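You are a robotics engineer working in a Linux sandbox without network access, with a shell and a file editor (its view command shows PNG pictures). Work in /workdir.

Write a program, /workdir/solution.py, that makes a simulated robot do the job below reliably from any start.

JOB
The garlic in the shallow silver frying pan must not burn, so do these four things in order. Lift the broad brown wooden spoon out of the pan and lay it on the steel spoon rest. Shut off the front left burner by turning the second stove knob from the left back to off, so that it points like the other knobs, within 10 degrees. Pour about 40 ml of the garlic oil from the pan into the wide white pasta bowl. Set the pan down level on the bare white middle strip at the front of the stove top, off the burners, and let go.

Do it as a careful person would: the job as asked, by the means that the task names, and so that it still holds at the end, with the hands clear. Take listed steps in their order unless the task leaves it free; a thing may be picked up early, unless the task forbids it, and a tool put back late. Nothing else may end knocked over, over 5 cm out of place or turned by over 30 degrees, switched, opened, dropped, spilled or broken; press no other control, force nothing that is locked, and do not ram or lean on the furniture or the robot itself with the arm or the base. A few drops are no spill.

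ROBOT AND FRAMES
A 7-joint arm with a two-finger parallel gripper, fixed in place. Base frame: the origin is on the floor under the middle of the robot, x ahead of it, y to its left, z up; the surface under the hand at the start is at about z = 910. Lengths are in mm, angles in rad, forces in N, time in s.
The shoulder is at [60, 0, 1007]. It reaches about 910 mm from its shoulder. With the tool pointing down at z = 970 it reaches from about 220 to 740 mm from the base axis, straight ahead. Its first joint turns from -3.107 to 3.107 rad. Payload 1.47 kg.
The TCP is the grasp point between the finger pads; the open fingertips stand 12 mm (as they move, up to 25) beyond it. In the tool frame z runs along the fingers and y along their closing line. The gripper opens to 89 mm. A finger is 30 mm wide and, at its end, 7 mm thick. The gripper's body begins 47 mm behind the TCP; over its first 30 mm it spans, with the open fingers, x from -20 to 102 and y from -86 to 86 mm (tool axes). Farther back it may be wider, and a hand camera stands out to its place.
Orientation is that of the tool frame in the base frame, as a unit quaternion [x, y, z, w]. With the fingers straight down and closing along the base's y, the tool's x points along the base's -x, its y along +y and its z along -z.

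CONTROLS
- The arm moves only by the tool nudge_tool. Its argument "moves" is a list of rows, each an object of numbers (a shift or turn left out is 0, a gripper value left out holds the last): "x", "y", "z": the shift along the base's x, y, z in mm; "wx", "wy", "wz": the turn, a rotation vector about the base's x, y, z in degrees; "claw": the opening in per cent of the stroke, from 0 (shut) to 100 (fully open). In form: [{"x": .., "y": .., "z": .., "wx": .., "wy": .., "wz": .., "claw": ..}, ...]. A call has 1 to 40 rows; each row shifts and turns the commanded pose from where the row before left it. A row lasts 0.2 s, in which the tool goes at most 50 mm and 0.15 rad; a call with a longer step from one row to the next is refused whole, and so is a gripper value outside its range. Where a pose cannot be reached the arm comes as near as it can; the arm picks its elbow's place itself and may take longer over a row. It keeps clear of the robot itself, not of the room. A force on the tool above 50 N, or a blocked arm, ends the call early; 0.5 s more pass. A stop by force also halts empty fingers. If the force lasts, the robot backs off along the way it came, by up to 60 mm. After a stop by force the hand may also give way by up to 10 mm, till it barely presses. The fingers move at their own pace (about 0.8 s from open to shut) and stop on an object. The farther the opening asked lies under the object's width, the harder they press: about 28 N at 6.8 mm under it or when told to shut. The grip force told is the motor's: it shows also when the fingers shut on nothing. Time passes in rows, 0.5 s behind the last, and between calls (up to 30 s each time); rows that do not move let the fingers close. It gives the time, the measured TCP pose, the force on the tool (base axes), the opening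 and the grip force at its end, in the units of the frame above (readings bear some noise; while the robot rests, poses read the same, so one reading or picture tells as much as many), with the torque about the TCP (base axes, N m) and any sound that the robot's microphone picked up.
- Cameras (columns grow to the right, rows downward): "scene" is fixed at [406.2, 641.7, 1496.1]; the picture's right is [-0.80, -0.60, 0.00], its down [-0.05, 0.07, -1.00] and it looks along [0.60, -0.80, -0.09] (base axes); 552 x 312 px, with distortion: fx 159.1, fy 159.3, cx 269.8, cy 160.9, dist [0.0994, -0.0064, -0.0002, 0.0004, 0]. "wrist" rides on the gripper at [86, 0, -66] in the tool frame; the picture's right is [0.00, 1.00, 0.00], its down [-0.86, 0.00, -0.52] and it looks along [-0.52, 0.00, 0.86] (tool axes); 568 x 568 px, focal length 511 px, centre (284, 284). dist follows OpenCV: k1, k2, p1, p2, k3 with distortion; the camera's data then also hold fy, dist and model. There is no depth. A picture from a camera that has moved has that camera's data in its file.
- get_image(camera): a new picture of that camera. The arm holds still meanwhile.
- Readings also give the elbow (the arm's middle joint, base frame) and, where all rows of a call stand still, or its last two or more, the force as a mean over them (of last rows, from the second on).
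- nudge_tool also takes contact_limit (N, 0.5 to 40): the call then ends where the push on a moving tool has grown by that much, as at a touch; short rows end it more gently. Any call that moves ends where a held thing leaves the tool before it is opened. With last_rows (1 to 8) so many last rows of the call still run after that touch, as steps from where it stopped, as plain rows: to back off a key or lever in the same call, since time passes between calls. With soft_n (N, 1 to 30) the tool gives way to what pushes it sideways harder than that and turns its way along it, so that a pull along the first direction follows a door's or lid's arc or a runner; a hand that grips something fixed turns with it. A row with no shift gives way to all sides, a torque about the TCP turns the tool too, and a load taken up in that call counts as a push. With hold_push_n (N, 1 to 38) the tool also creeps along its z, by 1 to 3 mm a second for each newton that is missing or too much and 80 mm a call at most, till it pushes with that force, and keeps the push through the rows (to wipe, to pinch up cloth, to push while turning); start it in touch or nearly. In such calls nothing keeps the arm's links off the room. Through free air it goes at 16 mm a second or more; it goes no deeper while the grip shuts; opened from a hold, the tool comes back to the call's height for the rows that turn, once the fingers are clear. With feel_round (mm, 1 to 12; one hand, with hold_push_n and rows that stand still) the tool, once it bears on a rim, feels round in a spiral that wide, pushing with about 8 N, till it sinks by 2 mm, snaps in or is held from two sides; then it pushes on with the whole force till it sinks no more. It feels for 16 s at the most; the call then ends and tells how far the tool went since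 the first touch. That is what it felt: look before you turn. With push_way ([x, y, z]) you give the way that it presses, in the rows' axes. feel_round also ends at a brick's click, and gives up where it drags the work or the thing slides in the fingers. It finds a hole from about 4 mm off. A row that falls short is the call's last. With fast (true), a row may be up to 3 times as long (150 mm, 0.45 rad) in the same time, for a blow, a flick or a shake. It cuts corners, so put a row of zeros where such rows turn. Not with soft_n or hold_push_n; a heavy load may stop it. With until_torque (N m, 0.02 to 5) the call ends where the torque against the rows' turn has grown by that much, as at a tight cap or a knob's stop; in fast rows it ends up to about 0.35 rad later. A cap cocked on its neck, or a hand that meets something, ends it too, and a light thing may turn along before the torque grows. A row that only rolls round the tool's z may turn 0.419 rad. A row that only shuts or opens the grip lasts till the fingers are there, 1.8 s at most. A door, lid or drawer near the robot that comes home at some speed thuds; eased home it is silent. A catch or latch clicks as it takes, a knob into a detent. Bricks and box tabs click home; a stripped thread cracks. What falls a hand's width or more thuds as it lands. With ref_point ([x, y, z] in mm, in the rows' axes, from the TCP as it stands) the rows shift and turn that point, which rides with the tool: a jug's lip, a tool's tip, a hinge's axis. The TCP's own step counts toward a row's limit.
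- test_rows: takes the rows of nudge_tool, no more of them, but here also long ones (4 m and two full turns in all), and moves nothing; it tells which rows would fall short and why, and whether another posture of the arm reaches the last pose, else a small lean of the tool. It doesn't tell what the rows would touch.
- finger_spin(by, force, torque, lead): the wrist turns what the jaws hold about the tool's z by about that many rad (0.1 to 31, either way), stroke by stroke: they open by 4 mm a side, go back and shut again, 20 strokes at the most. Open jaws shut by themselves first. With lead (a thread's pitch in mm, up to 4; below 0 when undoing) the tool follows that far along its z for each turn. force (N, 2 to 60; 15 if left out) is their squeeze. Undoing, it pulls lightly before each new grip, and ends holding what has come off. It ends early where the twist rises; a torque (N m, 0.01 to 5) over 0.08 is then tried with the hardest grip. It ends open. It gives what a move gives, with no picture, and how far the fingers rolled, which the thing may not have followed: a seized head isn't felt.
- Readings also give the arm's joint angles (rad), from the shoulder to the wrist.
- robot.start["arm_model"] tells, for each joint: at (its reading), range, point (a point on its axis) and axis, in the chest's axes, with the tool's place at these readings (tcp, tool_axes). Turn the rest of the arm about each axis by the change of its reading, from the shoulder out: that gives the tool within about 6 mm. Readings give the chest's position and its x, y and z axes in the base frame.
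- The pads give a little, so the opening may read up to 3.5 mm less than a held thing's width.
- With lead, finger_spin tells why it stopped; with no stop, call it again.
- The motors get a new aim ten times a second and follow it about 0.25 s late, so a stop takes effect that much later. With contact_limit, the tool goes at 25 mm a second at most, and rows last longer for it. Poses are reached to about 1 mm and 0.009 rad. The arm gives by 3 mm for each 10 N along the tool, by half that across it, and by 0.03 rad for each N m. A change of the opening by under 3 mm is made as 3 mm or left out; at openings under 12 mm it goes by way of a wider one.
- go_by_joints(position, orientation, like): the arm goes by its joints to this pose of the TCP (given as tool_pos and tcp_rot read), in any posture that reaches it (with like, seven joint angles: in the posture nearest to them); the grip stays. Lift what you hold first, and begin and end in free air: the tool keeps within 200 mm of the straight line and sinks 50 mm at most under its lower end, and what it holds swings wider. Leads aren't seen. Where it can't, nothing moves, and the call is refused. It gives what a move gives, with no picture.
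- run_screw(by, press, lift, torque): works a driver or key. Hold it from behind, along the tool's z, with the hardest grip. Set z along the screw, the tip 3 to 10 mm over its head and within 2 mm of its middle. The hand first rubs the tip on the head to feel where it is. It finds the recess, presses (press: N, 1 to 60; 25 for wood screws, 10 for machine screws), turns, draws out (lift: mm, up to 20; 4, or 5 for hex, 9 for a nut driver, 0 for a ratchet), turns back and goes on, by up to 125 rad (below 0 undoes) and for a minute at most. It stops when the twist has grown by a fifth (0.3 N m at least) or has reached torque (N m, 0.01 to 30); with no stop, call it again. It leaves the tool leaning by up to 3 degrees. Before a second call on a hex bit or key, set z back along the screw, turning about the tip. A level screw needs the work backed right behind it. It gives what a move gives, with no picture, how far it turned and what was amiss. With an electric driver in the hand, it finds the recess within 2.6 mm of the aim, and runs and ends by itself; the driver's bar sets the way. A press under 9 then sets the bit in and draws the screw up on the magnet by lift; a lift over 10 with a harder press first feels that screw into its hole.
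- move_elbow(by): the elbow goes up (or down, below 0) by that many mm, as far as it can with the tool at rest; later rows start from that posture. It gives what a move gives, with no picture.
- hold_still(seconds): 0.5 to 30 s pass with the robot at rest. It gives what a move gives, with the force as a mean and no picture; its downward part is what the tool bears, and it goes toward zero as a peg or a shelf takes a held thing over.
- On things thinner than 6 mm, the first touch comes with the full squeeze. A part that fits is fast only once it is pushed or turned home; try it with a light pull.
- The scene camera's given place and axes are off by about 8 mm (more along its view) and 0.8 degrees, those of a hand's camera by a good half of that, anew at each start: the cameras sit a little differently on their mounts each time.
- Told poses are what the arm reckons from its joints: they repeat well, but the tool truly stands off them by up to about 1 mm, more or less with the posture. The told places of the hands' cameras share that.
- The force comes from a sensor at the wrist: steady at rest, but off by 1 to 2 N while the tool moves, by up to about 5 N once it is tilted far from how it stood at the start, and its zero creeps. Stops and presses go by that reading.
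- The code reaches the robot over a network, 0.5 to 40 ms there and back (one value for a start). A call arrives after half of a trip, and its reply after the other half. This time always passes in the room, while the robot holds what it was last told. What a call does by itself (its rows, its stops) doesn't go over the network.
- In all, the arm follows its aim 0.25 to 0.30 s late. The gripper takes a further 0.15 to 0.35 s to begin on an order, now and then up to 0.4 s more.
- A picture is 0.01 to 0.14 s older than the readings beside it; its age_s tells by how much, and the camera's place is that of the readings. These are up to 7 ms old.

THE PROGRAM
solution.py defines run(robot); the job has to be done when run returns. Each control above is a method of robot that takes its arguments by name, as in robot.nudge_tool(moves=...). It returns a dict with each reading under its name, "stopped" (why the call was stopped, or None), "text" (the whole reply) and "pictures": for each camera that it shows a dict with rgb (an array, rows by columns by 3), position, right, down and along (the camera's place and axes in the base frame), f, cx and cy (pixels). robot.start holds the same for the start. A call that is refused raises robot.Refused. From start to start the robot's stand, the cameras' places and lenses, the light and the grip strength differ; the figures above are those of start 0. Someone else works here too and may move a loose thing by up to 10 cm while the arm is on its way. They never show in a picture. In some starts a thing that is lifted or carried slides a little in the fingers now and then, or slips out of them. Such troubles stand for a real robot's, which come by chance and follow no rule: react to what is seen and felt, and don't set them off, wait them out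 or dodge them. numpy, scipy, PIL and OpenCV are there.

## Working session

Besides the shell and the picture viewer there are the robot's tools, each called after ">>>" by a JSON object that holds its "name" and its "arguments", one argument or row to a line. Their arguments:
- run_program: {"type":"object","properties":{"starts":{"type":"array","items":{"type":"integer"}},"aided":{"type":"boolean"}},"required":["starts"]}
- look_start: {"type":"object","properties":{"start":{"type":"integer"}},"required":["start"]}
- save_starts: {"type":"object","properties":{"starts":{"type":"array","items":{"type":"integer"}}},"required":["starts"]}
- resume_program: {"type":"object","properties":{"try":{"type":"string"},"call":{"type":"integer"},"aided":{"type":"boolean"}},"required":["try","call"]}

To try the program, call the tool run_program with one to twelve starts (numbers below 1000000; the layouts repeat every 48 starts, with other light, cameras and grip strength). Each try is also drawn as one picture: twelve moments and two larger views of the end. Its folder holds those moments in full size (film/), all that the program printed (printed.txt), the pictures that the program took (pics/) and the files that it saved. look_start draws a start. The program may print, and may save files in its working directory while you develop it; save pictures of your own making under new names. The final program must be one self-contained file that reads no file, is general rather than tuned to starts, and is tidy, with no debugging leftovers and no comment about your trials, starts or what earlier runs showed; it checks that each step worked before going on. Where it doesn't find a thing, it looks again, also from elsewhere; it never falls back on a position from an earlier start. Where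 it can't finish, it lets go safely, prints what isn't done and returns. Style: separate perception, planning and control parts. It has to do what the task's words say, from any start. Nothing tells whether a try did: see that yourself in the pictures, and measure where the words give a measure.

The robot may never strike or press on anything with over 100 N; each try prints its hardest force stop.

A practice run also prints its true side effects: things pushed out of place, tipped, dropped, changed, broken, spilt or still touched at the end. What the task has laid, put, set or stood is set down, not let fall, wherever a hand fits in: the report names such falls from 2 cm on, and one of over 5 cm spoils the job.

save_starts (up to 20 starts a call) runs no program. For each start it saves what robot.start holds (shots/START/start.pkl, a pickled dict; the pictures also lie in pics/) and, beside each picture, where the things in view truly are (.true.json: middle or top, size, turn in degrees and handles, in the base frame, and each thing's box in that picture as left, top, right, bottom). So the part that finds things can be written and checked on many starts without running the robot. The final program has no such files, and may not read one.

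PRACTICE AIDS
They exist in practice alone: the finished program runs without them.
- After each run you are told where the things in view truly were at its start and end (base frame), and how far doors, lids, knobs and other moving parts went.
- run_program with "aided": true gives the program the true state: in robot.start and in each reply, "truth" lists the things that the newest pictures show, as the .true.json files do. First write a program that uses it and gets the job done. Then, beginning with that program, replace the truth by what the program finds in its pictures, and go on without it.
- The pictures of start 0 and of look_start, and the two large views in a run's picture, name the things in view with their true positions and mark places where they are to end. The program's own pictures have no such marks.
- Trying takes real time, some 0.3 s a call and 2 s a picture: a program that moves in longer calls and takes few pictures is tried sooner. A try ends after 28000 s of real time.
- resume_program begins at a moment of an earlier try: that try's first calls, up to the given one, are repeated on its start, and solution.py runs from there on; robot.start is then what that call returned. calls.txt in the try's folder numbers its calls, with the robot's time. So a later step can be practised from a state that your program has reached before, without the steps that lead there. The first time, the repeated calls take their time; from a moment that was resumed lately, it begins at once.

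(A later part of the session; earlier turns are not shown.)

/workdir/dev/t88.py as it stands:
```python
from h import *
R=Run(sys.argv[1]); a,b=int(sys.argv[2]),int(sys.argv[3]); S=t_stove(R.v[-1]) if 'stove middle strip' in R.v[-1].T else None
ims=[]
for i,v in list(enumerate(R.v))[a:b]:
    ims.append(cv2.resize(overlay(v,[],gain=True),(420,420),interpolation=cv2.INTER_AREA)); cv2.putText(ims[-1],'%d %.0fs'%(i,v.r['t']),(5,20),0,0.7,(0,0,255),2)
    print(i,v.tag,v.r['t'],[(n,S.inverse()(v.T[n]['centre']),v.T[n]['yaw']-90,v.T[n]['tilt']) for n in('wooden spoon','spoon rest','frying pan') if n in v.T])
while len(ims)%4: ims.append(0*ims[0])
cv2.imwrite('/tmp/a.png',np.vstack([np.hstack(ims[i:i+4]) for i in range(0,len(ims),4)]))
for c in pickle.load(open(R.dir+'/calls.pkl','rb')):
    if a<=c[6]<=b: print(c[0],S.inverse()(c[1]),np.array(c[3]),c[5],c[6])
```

View /tmp/a.png

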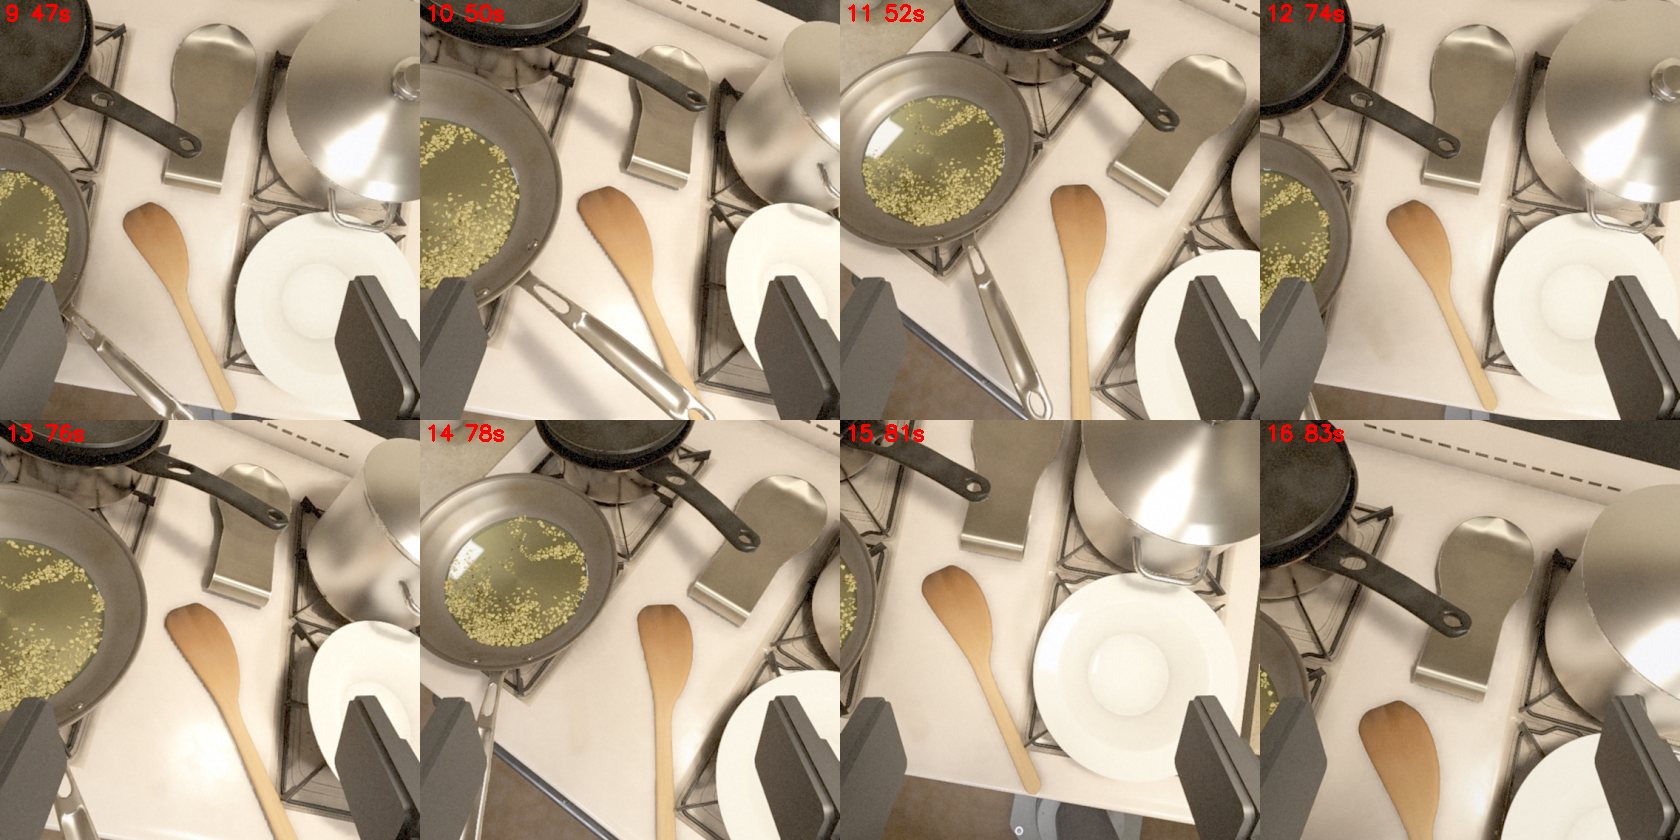

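```bash
cd /workdir/dev; python3 t88.py 077_start147 10 18 | cut -c1-170 | head -34; cp /tmp/a.png /tmp/b.png; grep -n -B6 -A12 "left the tool" ../runs/077_start144/log.txt | cut -c1-150 | tail -24; for n in 140 144 147; do grep -h "torque grew" ../runs/077_start$n/log.txt | cut -c1-10; done; grep -h "find_spoon" ../runs/077_start145/log.txt | cut -c1-120 | head -3
```

```text
10 visit<find 49.6 [('wooden spoon', array([-194.,   48.,   23.]), 4.0, 8), ('spoon rest', array([-404.,   29.,   16.]), -181.0, 0), ('frying pan', array([-122., -127.,  
11 visit<find 51.7 [('wooden spoon', array([-194.,   48.,   23.]), 4.0, 8), ('spoon rest', array([-404.,   29.,   16.]), -181.0, 0), ('frying pan', array([-122., -127.,  
12 visit<find 53.7 [('wooden spoon', array([-194.,   48.,   23.]), 4.0, 8), ('spoon rest', array([-404.,   29.,   16.]), -181.0, 0), ('frying pan', array([-122., -127.,  
13 visit<look_again 78.0 [('wooden spoon', array([-378.,   33.,   30.]), -1.0, 8), ('spoon rest', array([-427.,   27.,   16.]), -179.0, 0), ('frying pan', array([ -88., -
14 visit<look_again 79.7 [('wooden spoon', array([-378.,   33.,   30.]), -1.0, 8), ('spoon rest', array([-427.,   27.,   16.]), -179.0, 0), ('frying pan', array([ -88., -
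15 visit<find 84.5 [('wooden spoon', array([-378.,   33.,   30.]), -1.0, 8), ('spoon rest', array([-427.,   27.,   16.]), -179.0, 0), ('frying pan', array([ -88., -152., 
16 visit<shut_off 86.5 [('wooden spoon', array([-378.,   33.,   30.]), -1.0, 8), ('spoon rest', array([-427.,   27.,   16.]), -179.0, 0), ('frying pan', array([ -88., -15
17 shut_off<persist 88.5 [('wooden spoon', array([-378.,   33.,   30.]), -1.0, 8), ('spoon rest', array([-427.,   27.,   16.]), -179.0, 0), ('frying pan', array([ -88., -
41.2 [-77.7  60.7 147.2] [-0.4 -0.1 -0.1] 21.6 10
42.3 [-77.9  60.8 146.2] [-0.5 -0.1  0.3] 31.0 10
43.5 [-77.8  60.8 146.2] [-0.5 -0.1  0.3] 41.8 10
45.2 [-34.9  64.4 222.1] [-0.4 -0.2  0.1] 41.8 10
46.5 [  5.4  64.5 282.6] [-0.4  0.   0.1] 88.9 10
47.6 [  5.6  64.3 310. ] [-0.3 -0.2  0.1] 88.9 10
49.6 [-177.7   56.9  421.7] [-0.3 -0.2  0.2] 88.9 10
51.7 [-32.  -61.7 297.3] [-0.6 -0.3  0.3] 88.9 11
53.7 [-66.5  47.4 352.8] [ 0.  -0.2  0.4] 88.9 12
57.5 [-44.1  16.8 158.2] [-0.2 -0.2 -0.2] 45.4 13
60.8 [ 48.3 -65.3 168.6] [-0.2 -0.2 -0.2] 45.4 13
64.1 [-47.6  53.5  42.3] [-0.5  0.   0.3] 32.0 13
65.7 [-48.1  52.1  28.9] [-0.5 -0.2  0.7] 32.0 13
67.0 [-48.1  52.   29.2] [-0.4 -0.2  1.3] 22.0 13
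70.2 [-250.    25.    77.1] [-0.5  0.4  0.1] 22.0 13
72.3 [-250.3   24.9   50.2] [-0.6 -0.2  1.3] 22.0 13
73.2 [-250.2   24.9   50. ] [-0.4  0.   0.3] 32.4 13
74.5 [-250.3   25.6  110.1] [-0.5 -0.2  0.1] 32.4 13
76.1 [-249.6   25.6  220.2] [-0.2  0.1 -0.1] 88.9 13
78.0 [-174.4   62.3  285.6] [-0.5 -0.1  0.2] 88.9 13
79.7 [-178.4   55.5  420.9] [-0.6 -0.1  0.2] 88.9 14
82.4 [ 246.6 -195.1  309.8] [-0.5 -0.4  0.3] 88.9 15
84.5 [ 246.3 -195.5   81.1] [-0.5 -0.1  0.5] 88.9 15
86.5 [ 127.8 -162.6  -50. ] [-0.3 -0.4  0.5] 88.9 16
88.5 [  84.7 -205.   -75.7] [-0.6 -0.2  0.5] 27.4 17
89.9 [  54.  -203.9  -74.3] [-0.5 -0.2  0.4] 27.4 18
30-148.9 #26 pan_in_hand PAN_FROM_THE_SIDE 0.70/0.45 171 OK [ 490.3 -466.6 1000.5] 125.2 -0.2 0.3 w 39.1 fz -10.7
31-152.7 #27 pan_in_hand PAN_FROM_THE_SIDE 0.80/0.45 170 OK [ 343.  -460.6  984.5] 124.8 0.2 0.2 w 39.1 fz -11.2
32-152.7 #27 find_bowl BOWL 0.77/0.30 118 OK [  55.4 -470.8  934. ] 0.0 0.0 0.0 w 39.1 fz -11.2
33-152.7 oil_in_bowl 0.0 []
34-152.7 next_tilt 36.5 []
35-159.9 #28 pan_in_hand PAN_FROM_THE_SIDE 0.75/0.45 158 OK [  45.1 -353.3 1041.6] 103.9 19.5 19.7 w 33.6 fz -22.1
36:161.9 STOP stopped in row 5: the held thing left the tool; the commanded pose is  [ -1.1   2.9 -18.9]
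37-168.0 #29 pan_in_hand PAN_FROM_THE_SIDE 0.72/0.45 146 OK [ 299.6 -429.1 1009. ] 109.4 4.1 4.1 w 40.1 fz -11.0
38-171.2 #30 pan_in_hand PAN_FROM_THE_SIDE 0.77/0.45 148 OK [ 342.9 -462.4  983.8] 124.8 -0.1 0.3 w 40.1 fz -10.9
39-171.2 #30 find_bowl BOWL 0.82/0.30 112 OK [  55.3 -470.6  934. ] 0.0 0.0 0.0 w 40.1 fz -10.9
40-171.2 oil_in_bowl 0.0 []
41-171.2 next_tilt 36.5 []
42-180.0 #31 pan_in_hand PAN_FROM_THE_SIDE 0.70/0.45 74 OK [  37.8 -341.9 1035.5] 99.3 23.0 23.0 w 36.7 fz -24.2
43-182.7 #32 pan_in_hand PAN_FROM_THE_SIDE 0.35/0.45 131 NO [  23.1 -357.4 1054.6] 101.6 24.0 24.0 w 28.3 fz -14.9
44-185.8 #33 pan_in_hand PAN_FROM_THE_SIDE 0.31/0.45 91 NO [  34.5 -327.7 1040.7] 101.7 36.5 36.5 w 30.0 fz -11.7
45-192.6 #34 pan_in_hand PAN_FROM_THE_SIDE 0.28/0.45 141 NO [  17.2 -333.9 1038.5] 100.1 38.2 38.3 w 30.7 fz -10.5
46-194.8 #35 pan_in_hand PAN_FROM_THE_SIDE 0.38/0.45 126 NO [  25.5 -329.8 1017.7] 101.6 28.5 28.5 w 32.9 fz -10.7
47-200.8 #36 pan_in_hand PAN_FROM_THE_SIDE 0.36/0.45 77 NO [ 301.5 -425.7 1006.9] 109.5 3.2 3.2 w 36.5 fz -10.5
48-203.7 #37 pan_in_hand PAN_FROM_THE_SIDE 0.38/0.45 133 NO [ 339.7 -462.   985.1] 125.4 0.2 0.3 w 36.7 fz -11.0
97.6 STOP 
115.4 STOP
97.2 STOP 
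16.8 #6 find_spoon SPOON 0.76/0.45 582 OK [ 370.8 -548.6  984.8] 147.0 17.7 17.8 w 88.8 fz 0.4
53.5 #11 find_spoon SPOON 0.71/0.45 415 OK [ 215.5 -521.4  982. ] 96.5 25.4 27.1 w 88.8 fz -0.2
61.6 #14 find_spoon SPOON 0.69/0.45 409 OK [ 215.2 -520.1  983.3] 96.6 25.3 27.1 w 88.8 fz -0.3
```

View /tmp/b.png

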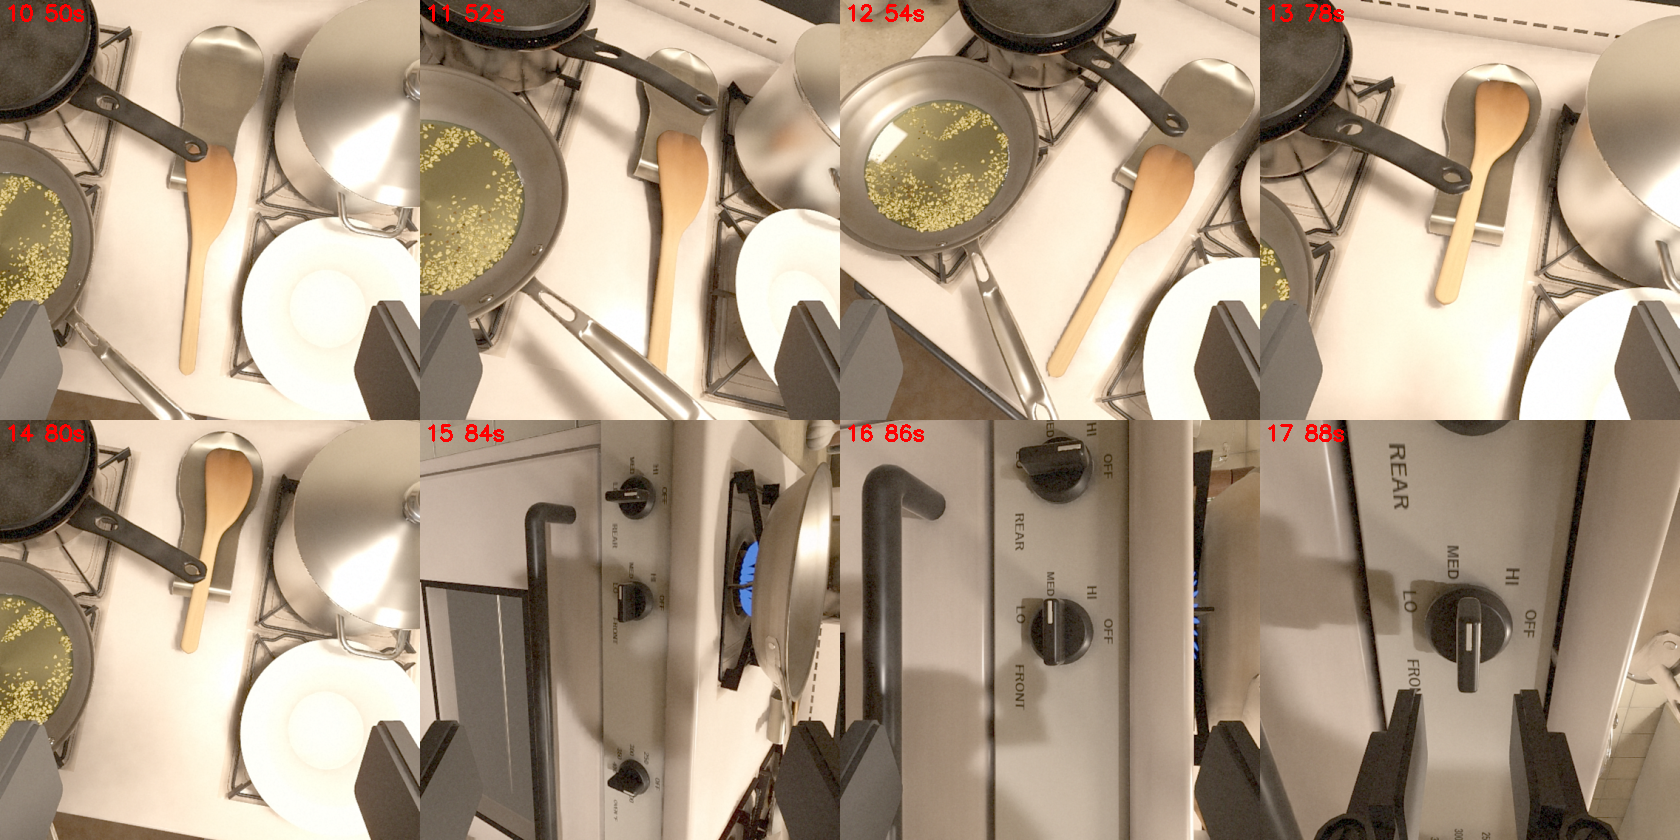

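```bash
cd /workdir/dev; wc -l src/*.py; ls runs 2>/dev/null | tail; ls /workdir; ls /workdir/runs | tail -30
```

```text
  113 src/a_base.py
   48 src/b_shapes.py
  104 src/c1_view.py
  137 src/c20_fit.py
   52 src/c22_outlines.py
   59 src/c25_cal.py
  153 src/c3_find.py
   71 src/c4_follow.py
  225 src/d_plan.py
  182 src/e_arm.py
  394 src/f_job.py
 1538 total
dev
pics
runs
shots
solution.py
start0
067_start1
067_start2
067_start3
067_start4
068_start1
068_start2
068_start3
068_start4
069_start0
070_start136
071_start140
071_start141
071_start142
071_start143
071_start144
071_start145
071_start146
071_start147
071_start148
071_start149
072_start136
073_start136
074_start136
075_start136
076_start136
077_start140
077_start144
077_start145
077_start146
077_start147
```

```bash
cd /workdir/dev; cat src/a_base.py src/b_shapes.py src/d_plan.py
```

```text
"""Take the spoon out of the pan, shut off the burner, pour 40 ml of oil, set the pan down.

Parts: geometry, the shapes of the things, perception, planning, control, the job.
Lengths are in mm and angles in degrees unless a name says otherwise.
"""
import contextlib
import copy
import functools
import itertools

import cv2
import numpy as np
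from scipy.ndimage import gaussian_filter1d, label, maximum_filter
from scipy.optimize import least_squares
from scipy.spatial.transform import Rotation


class Trouble(Exception):
    """A step cannot be finished."""


def required(result, complaint):
    if result is None or result is False:
        raise Trouble(complaint)
    return result


# ======================================================================== geometry

X, Y, Z = np.eye(3)


def unit(v):
    return np.asarray(v, float) / np.linalg.norm(v)


def heading(yaw, rise=0.0):
    yaw, rise = np.radians([yaw, rise])
    return np.array([np.cos(yaw) * np.cos(rise), np.sin(yaw) * np.cos(rise), np.sin(rise)])


def wrapped(angle):
    return (angle + 180.0) % 360.0 - 180.0


def spin(axis, angle):
    return Rotation.from_rotvec(unit(axis) * np.radians(angle)).as_matrix()


def axes(z, x):
    """The rotation with this z axis and an x axis as near as can be to the given one."""
    z = unit(z)
    x = unit(x - z * (x @ z))
    return np.column_stack([x, np.cross(z, x), z])


class Pose:
    """A rigid placement: a position and a rotation matrix."""

    def __init__(self, p=(0, 0, 0), R=np.eye(3)):
        self.p = np.array(p, float)
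        self.R = np.array(R, float)

    @staticmethod
    def of(p, yaw=0.0, pitch=0.0, roll=0.0):
        """x points along yaw and rises by pitch; roll lifts the y side."""
        return Pose(p, spin(Z, yaw) @ spin(Y, -pitch) @ spin(X, roll))

    def __matmul__(self, other):
        return Pose(self(other.p), self.R @ other.R)

    def __call__(self, points):
        return np.asarray(points, float) @ self.R.T + self.p

    def inverse(self):
        return Pose(-self.R.T @ self.p, self.R.T)

    def shifted(self, by):
        return Pose(self.p + by, self.R)

    def turned(self, axis, angle, about=None):
        about = self.p if about is None else about
        R = spin(axis, angle)
        return Pose(about + R @ (self.p - about), R @ self.R)

    def pinned(self, point, place):
        """The same attitude, with a point of its own frame at the given place."""
        return Pose(place - self.R @ point, self.R)

    def step_to(self, other):
        """Shift and rotation vector (degrees) that lead to the other pose."""
        return other.p - self.p, Rotation.from_matrix(other.R @ self.R.T).as_rotvec(degrees=True)

    def gap_to(self, other):
        return tuple(np.linalg.norm(part) for part in self.step_to(other))

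    def towards(self, other, share):
        shift, turn = self.step_to(other)
        return Pose(self.p + share * shift, Rotation.from_rotvec(share * turn, degrees=True).as_matrix() @ self.R)

    @property
    def yaw(self):
        return np.degrees(np.arctan2(self.R[1, 0], self.R[0, 0]))

    @property
    def pitch(self):
        return np.degrees(np.arcsin(np.clip(self.R[2, 0], -1, 1)))

    @property
    def lean(self):
        return np.degrees(np.arccos(np.clip(self.R[2, 2], -1, 1)))


# ======================================================================== the robot and the things

WANTED_ML = 40.0
BURNER_FIRST_AFTER = 102.0  # seconds; from then on the burner goes before another try with the spoon
SURFACE_Z = 914.0
TRANSIT_Z = SURFACE_Z + 310

# In the tool's frame.
JAW_STROKE = 89.0
FINGER_CORNER = np.array([-15.0, 0.0, 24.5])
HAND_BOXES = np.array([[(0, 0, 4.5), (15, 24, 20)],  # middle and half size, a third open: fingertips
                       [(0, 0, -21), (17, 34, 5)],  # links
                       [(0, 0, -31), (17, 46, 5)],
                       [(0, 0, -41), (17, 57, 5)],
                       [(0, 0, -52), (17, 64, 7)],  # knuckles
                       [(0, 0, -64), (27, 53, 17)],  # palm
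                       [(-9, 0, -180), (46, 53, 99)],  # body
                       [(70, 0, -88), (35, 14, 38)]])  # camera
CAMERA_MOUNT = Pose((87, 0, -67), axes(np.array([-0.517, 0, 0.856]), Y))

# In the stove's frame: origin in the middle of the top's front edge, x out of the front, y to the cook's right.
GRATE_HEIGHT = 20.0
PAN_BURNER = np.array([-165.0, -219.0, GRATE_HEIGHT])
BOWL_BURNER = PAN_BURNER * [1, -1, 1]
STRIP_SPOT = np.array([-107.5, 0.0, 0.0])
PANEL_Z = -76.0

# In each thing's own frame.
SPOON_TIP = np.array([-152.5, 0.0, 0.0])
SPOON_BLADE = np.array([-105.0, 6.0, 0.0])
SPOON_GRIP_AT = np.array([120.0, 0.0, 0.0])
REST_DISH = np.array([-205.0, 0.0, 0.0])
PAN_LIP = np.array([-135.0, 0.0, 46.0])
PAN_GRIP_AT = np.array([213.0, 0.0, 65.0])
PAN_SLIDE_WAY = np.array([1.0, 0.5, 0.13])
BOWL_HEIGHT = 45.0
BOWL_FLOOR = 6.2

# Oil in the bowl: what covers its floor, what raises the pool by a millimetre, how far its edge climbs the wall.
FLOOR_ML = 16.0
POOL_ML_PER_MM = 8.3
MENISCUS = 1.3

# The millilitres that the pan still holds at a tilt.
POUR_TILTS = np.array([26.0, 32.5, 33.9, 35.6, 37.6, 39.8, 41.0, 45.6, 55.0])
POUR_KEPT = np.array([125.0, 77.0, 66.0, 56.0, 46.0, 33.0, 26.0, 13.0, 0.0])


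# ======================================================================== planning: where to look from

# A look, in the stove's frame: target, the camera's yaw, rise and distance from it, the way of the picture's foot.
SURVEY_LOOKS = (((-200, 110, 40), 0, 84, 440, 10), ((-360, 25, 20), 5, 66, 430, 15),
                ((-120, -90, 70), -15, 62, 370, 10), ((-140, -140, 60), 50, 78, 420, 45),
                ((-120, -70, 80), 110, 62, 340, 70))
REST_LOOKS = (((-330, 30, 30), 12, 66, 400, 12), ((-340, 10, 30), -12, 64, 400, 5))
KNOB_LOOKS = (((2, -170, PANEL_Z), -15, 32, 390, 90),)
STRIP_LOOKS = (((-60, 20, 50), -55, 56, 430, 40), ((-50, 30, 50), -35, 78, 430, 40))
PAN_LOOKS = (((-200, 90, 40), -50, 62, 430, 50), ((-130, -140, 60), -20, 78, 400, 50),
             ((-130, -140, 60), -25, 55, 400, 40))
FALLEN_LOOKS = (((-260, 50, 30), 0, 84, 500, 10), ((-220, -10, 30), -22, 60, 430, 10),
                ((-190, -50, 40), 40, 70, 450, 35))
SCAN_OFFSETS = (0, 28, -28, -56, 56, 84, 112, 14, -84, -112)


def look_pose(target, yaw, rise, distance, foot_yaw):
    away = heading(yaw, rise)
    camera = Pose(target + distance * away, axes(-away, np.cross(away, heading(foot_yaw))))
    return camera @ CAMERA_MOUNT.inverse()


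def scan_pose(azimuth):
    return look_pose(heading(azimuth) * 580 + Z * (SURFACE_Z + 40), azimuth + 180, 80, 480, azimuth + 180)


def stove_looks(stove, looks, elsewhere=False):
    """Tool poses for these looks, or for the same targets from other places."""
    aside, lower = (14, 6) if elsewhere else (0, 0)
    return [look_pose(stove(target), stove.yaw + yaw + aside, rise - lower, distance, stove.yaw + foot_yaw)
            for target, yaw, rise, distance, foot_yaw in looks]


def posture(pose, work):
    """Joint angles to stay near: the arm turned towards the wrist, the rest as suits the kind of work."""
    wrist = pose(-Z * (0 if work == "look" else 270))
    facing = np.arctan2(wrist[1], wrist[0])
    return {"look": [facing, -0.6, 0.0, 1.5, 0.0, 0.9, 0.0],
            "spoon": [facing + 1.0, -0.6, -1.2, 2.2, -0.4, 0.8, -0.2],
            "knob": [facing, 0.0, 0.0, 2.2, -1.6, 1.4, 0.0],
            "pan": [facing - 0.6, -0.3, 0.4, 2.6, -1.6, 1.4, 1.2]}[work]


# ======================================================================== planning: grips and ways

HANDLE_ASIDE = 38.0  # the yaw on the stove at which the pan's handle leaves the strip free


def upright(pose):
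    return Pose.of(pose.p, pose.yaw, pose.pitch)


def spoon_grasp(spoon, depth, along=SPOON_GRIP_AT[0], rise=34.0, roll=0.0):
    """Pinch of the handle's edges with the fingers' lowest corner so deep under it. roll leans the hand to its y."""
    tool = Pose(R=axes(-heading(0, rise), -X)).pinned(FINGER_CORNER, along * X - depth * Z)
    return upright(spoon) @ Pose.of((0, 0, 0), roll=-roll) @ tool


def spoon_looks(spoon):
    """Tool poses that show the spoon from straight over its handle and from either side."""
    over = spoon_grasp(spoon, -150)
    return [spoon_grasp(spoon, -83)] + [over.turned(spoon.R[:, 0], side, spoon.p) for side in (-18, 18)]


def swung_clear(spoon, pan):
    """The spoon, swung on the pan's rim till the fingers have room between its handle and the pan's."""
    along, aside, height = pan.inverse()(spoon(SPOON_GRIP_AT))
    if not (135 < along < 360 and abs(aside) < 44 and height > PAN_LIP[2]):
        return spoon
    return spoon.turned(Z, np.copysign(np.degrees((52 - abs(aside)) / SPOON_GRIP_AT[0]), aside))


def lies_in_pan(spoon, pan):
    tip = pan.inverse()(spoon(SPOON_TIP))
    return np.linalg.norm(tip[:2]) < 135 and tip[2] > -5 and spoon.pitch > 8


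def over_rest(rest, past_curl, height, pitch, askew=5.0):
    """Spoon pose with its tip so far past the rest's curl and so high, on a line to the dish's middle."""
    attitude = Pose.of((0, 0, 0), rest.yaw + askew, pitch)
    aside = np.tan(np.radians(askew)) * (-REST_DISH[0] - past_curl)
    return attitude.pinned(SPOON_TIP, rest([-past_curl, aside, height]))


def lies_on_rest(spoon, rest):
    along, aside, height = rest.inverse()(spoon(SPOON_BLADE)) - REST_DISH
    return -45 < along < 45 and abs(aside) < 32 and height < 45 and abs(wrapped(spoon.yaw - rest.yaw)) < 20


def clearance(tool, obstacles):
    """How far the hand stays from these points on its way straight down to this pose, up to 20 mm."""
    near = obstacles[np.linalg.norm(obstacles[:, :2] - tool.p[:2], axis=1) < 190]
    local = tool.inverse()(np.concatenate([near - Z * drop for drop in range(0, 150, 12)]))
    beyond = np.abs(local[:, None] - HAND_BOXES[:, 0]) - HAND_BOXES[:, 1]
    return np.linalg.norm(np.maximum(beyond, 0), axis=2).min(initial=20)


def tip_over_rest(spoon, rest):
    along, aside, height = rest.inverse()(spoon(SPOON_TIP))
    return along < -30 and abs(aside) < 50 and height > 12


def fallen_grasps(spoon, rest, obstacles, rise):
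    """Pinches that leave the hand room, with their merits. They are near the blade unless the rest bears it."""
    farthest = 145 if tip_over_rest(spoon, rest) else 45
    for along, roll in itertools.product(range(-5, farthest + 1, 10), (0, 7, -7, 14, -14)):
        depth = min(spoon(along * X)[2] - rest.p[2], 16)
        grasp = spoon_grasp(spoon, depth, along, rise, roll)
        room = clearance(grasp, obstacles)
        if room > 6:
            yield along + 5 * min(room, 14) - 3 * abs(roll) - (90 - rise) * (depth < 12), grasp


def low_way(spoon, rest, past_curl):
    """Spoon poses from where it lies, out from under the pan and tip up over the curl, to so far onto the rest."""
    lifted, pitch = upright(spoon).shifted(15 * Z), (3 if past_curl > 150 else -7)
    end = over_rest(rest, past_curl, 50 - (past_curl - 17) * np.sin(np.radians(pitch)), pitch, 0)
    if tip_over_rest(spoon, rest):
        return [lifted, end]
    along, aside, height = rest.inverse()(lifted(SPOON_TIP))
    drawn_back = lifted.shifted(rest.R @ (max(30 - along, 0), -np.clip(aside, -12, 12), 0))
    return [drawn_back, over_rest(rest, -30, height, spoon.pitch, 0), over_rest(rest, -15, 82, -12, 0),
            over_rest(rest, 50, 82, -12, 0), end]


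def best_hop(spoon, rest, obstacles):
    """A grasp of a fallen spoon and the way that brings it farthest onto the rest with room for the hand; or None."""
    least = max(25 - rest.inverse()(spoon(SPOON_TIP))[0], 60)
    hops = []
    for rise in (60, 75, 90):
        for merit, grasp in sorted(fallen_grasps(spoon, rest, obstacles, rise), key=lambda pair: -pair[0])[:2]:
            grip = upright(spoon).inverse() @ grasp
            for past_curl in np.arange(264, least, -8):
                way = low_way(spoon, rest, past_curl)
                poses = [way[-1].shifted(-18 * Z)] + [a.towards(b, share) for a, b in zip(way, way[1:])
                                                      for share in (0, 0.33, 0.67)]
                if all(clearance(pose @ grip, obstacles) > 6 for pose in poses + way[-1:]):
                    hops.append((merit + past_curl, grasp, way))
                    break
    return max(hops, key=lambda hop: hop[0])[1:] if hops else None


def handle_in_the_way(pan, spoon, stove):
    """Whether the pan's handle stands over the front of the strip, with the spoon lying low under it."""
    along, _, height = stove.inverse()(spoon(SPOON.points)).T
    return wrapped(pan.yaw - stove.yaw) > HANDLE_ASIDE + 7 and along.max() > -90 and height.max() < 55


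def handle_swing(pan, stove):
    """Tool poses that straddle the pan's handle from above, push it round towards the front, and leave it."""
    straddle = pan @ Pose((265, 0, 88), axes(-Z, -X))
    arc = [straddle.turned(Z, turn, pan.p)
           for turn in np.linspace(0, wrapped(stove.yaw + HANDLE_ASIDE - 3 - pan.yaw), 5)]
    return [arc[0].shifted(50 * Z), *arc, arc[-1].shifted(60 * Z)]


def knob_grasp(knob, back=0.0):
    """Fingers along the knob's axis, on either side of its bar, or so far short of that."""
    out = knob.R[:, 2]
    return Pose(knob.p + out * (31 + back), axes(-out, spin(out, knob_angle(knob)) @ Z))


def pan_grasp(pan, roll=32.4):
    """Hook grip from the side: one finger under the handle, the other on it, farther out."""
    z = heading(104.5, -3.8)
    return pan @ Pose(PAN_GRIP_AT - 7 * z, spin(z, roll) @ axes(z, -X))


def pan_entry(pan, back=0.0):
    """The hand rolled back so that the open fingers pass the handle, or so far short of that."""
    return pan_grasp(pan, 20.4).shifted(3 * Z) @ Pose(-back * Z)


def pan_seated(tool, jaw_width):
    """Where the hook grip holds the pan: the farther the handle pries the jaws apart, the more the pan tips."""
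    tipped = np.polyval((-0.0095, 0.8, 0.42), jaw_width - 41)
    hanging = Pose.of((0, 0, 0), -1, tipped).pinned(PAN_GRIP_AT, PAN_GRIP_AT)
    return tool @ pan_grasp(Pose()).inverse() @ hanging


def way_down(stove, spot):
    """Pan poses from above a spot down to it. On the strip the rim has to slip under the bowl's brim."""
    out, right = stove.R[:, 0], stove.R[:, 1]
    if spot.p[2] > stove.p[2] + GRATE_HEIGHT / 2:
        return [spot.shifted(Z * height + out * ahead) for height, ahead in ((65, 12), (30, 4), (15, 0), (5, 0))]
    return [spot.shifted(Z * height - right * aside).turned(out, -lean)
            for height, aside, lean in ((62, 54, 0), (31, 54, 0), (19, 50, 5), (17, 30, 5), (10, 9, 4), (5, 0, 0))]


def strip_spot(stove):
    return Pose.of(stove(STRIP_SPOT), stove.yaw + 31)


def stands_on_strip(pan, stove):
    along, aside, height = stove.inverse()(pan.p) - STRIP_SPOT
    return abs(along) < 20 and abs(aside) < 14 and abs(height) < 7 and pan.lean < 3


def gauge_pose(stove, bowl):
    """Level pan pose beside the bowl, from which the hand's camera sees into the bowl."""
    return Pose.of(bowl.p + stove.R @ [10, -285, 51], stove.yaw + 35)


def pour_pose(stove, bowl, tilt, height=22.0, aside=0.0, back=0.0):
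    """Pan pose with its lip so high over the bowl's brim, over its middle or off it by so much."""
    yaw = stove.yaw + 12
    lip = bowl.p + Z * (BOWL_HEIGHT + height) - stove.R[:, 1] * aside - heading(yaw) * back
    return Pose.of((0, 0, 0), yaw, tilt).pinned(PAN_LIP, lip)


def way_to_pour(stove, bowl):
    """Pan poses from beside the bowl to a tilt over it at which nothing flows yet."""
    return [Pose.of(bowl.p + stove.R @ [39, -238, 86], stove.yaw + 20),
            pour_pose(stove, bowl, 18, 61, 60, 25), pour_pose(stove, bowl, 26, 31)]


def next_tilt(steepest, poured):
    """Tilt for the next pour, from the steepest tilt so far and what it gave. The first one errs on the short side."""
    if steepest is None:
        return 36.5
    kept = np.interp(steepest, POUR_TILTS, POUR_KEPT)
    missing = WANTED_ML - poured if poured > 6 else 0.6 * WANTED_ML
    return float(np.interp(missing - kept, -POUR_KEPT, POUR_TILTS))
```

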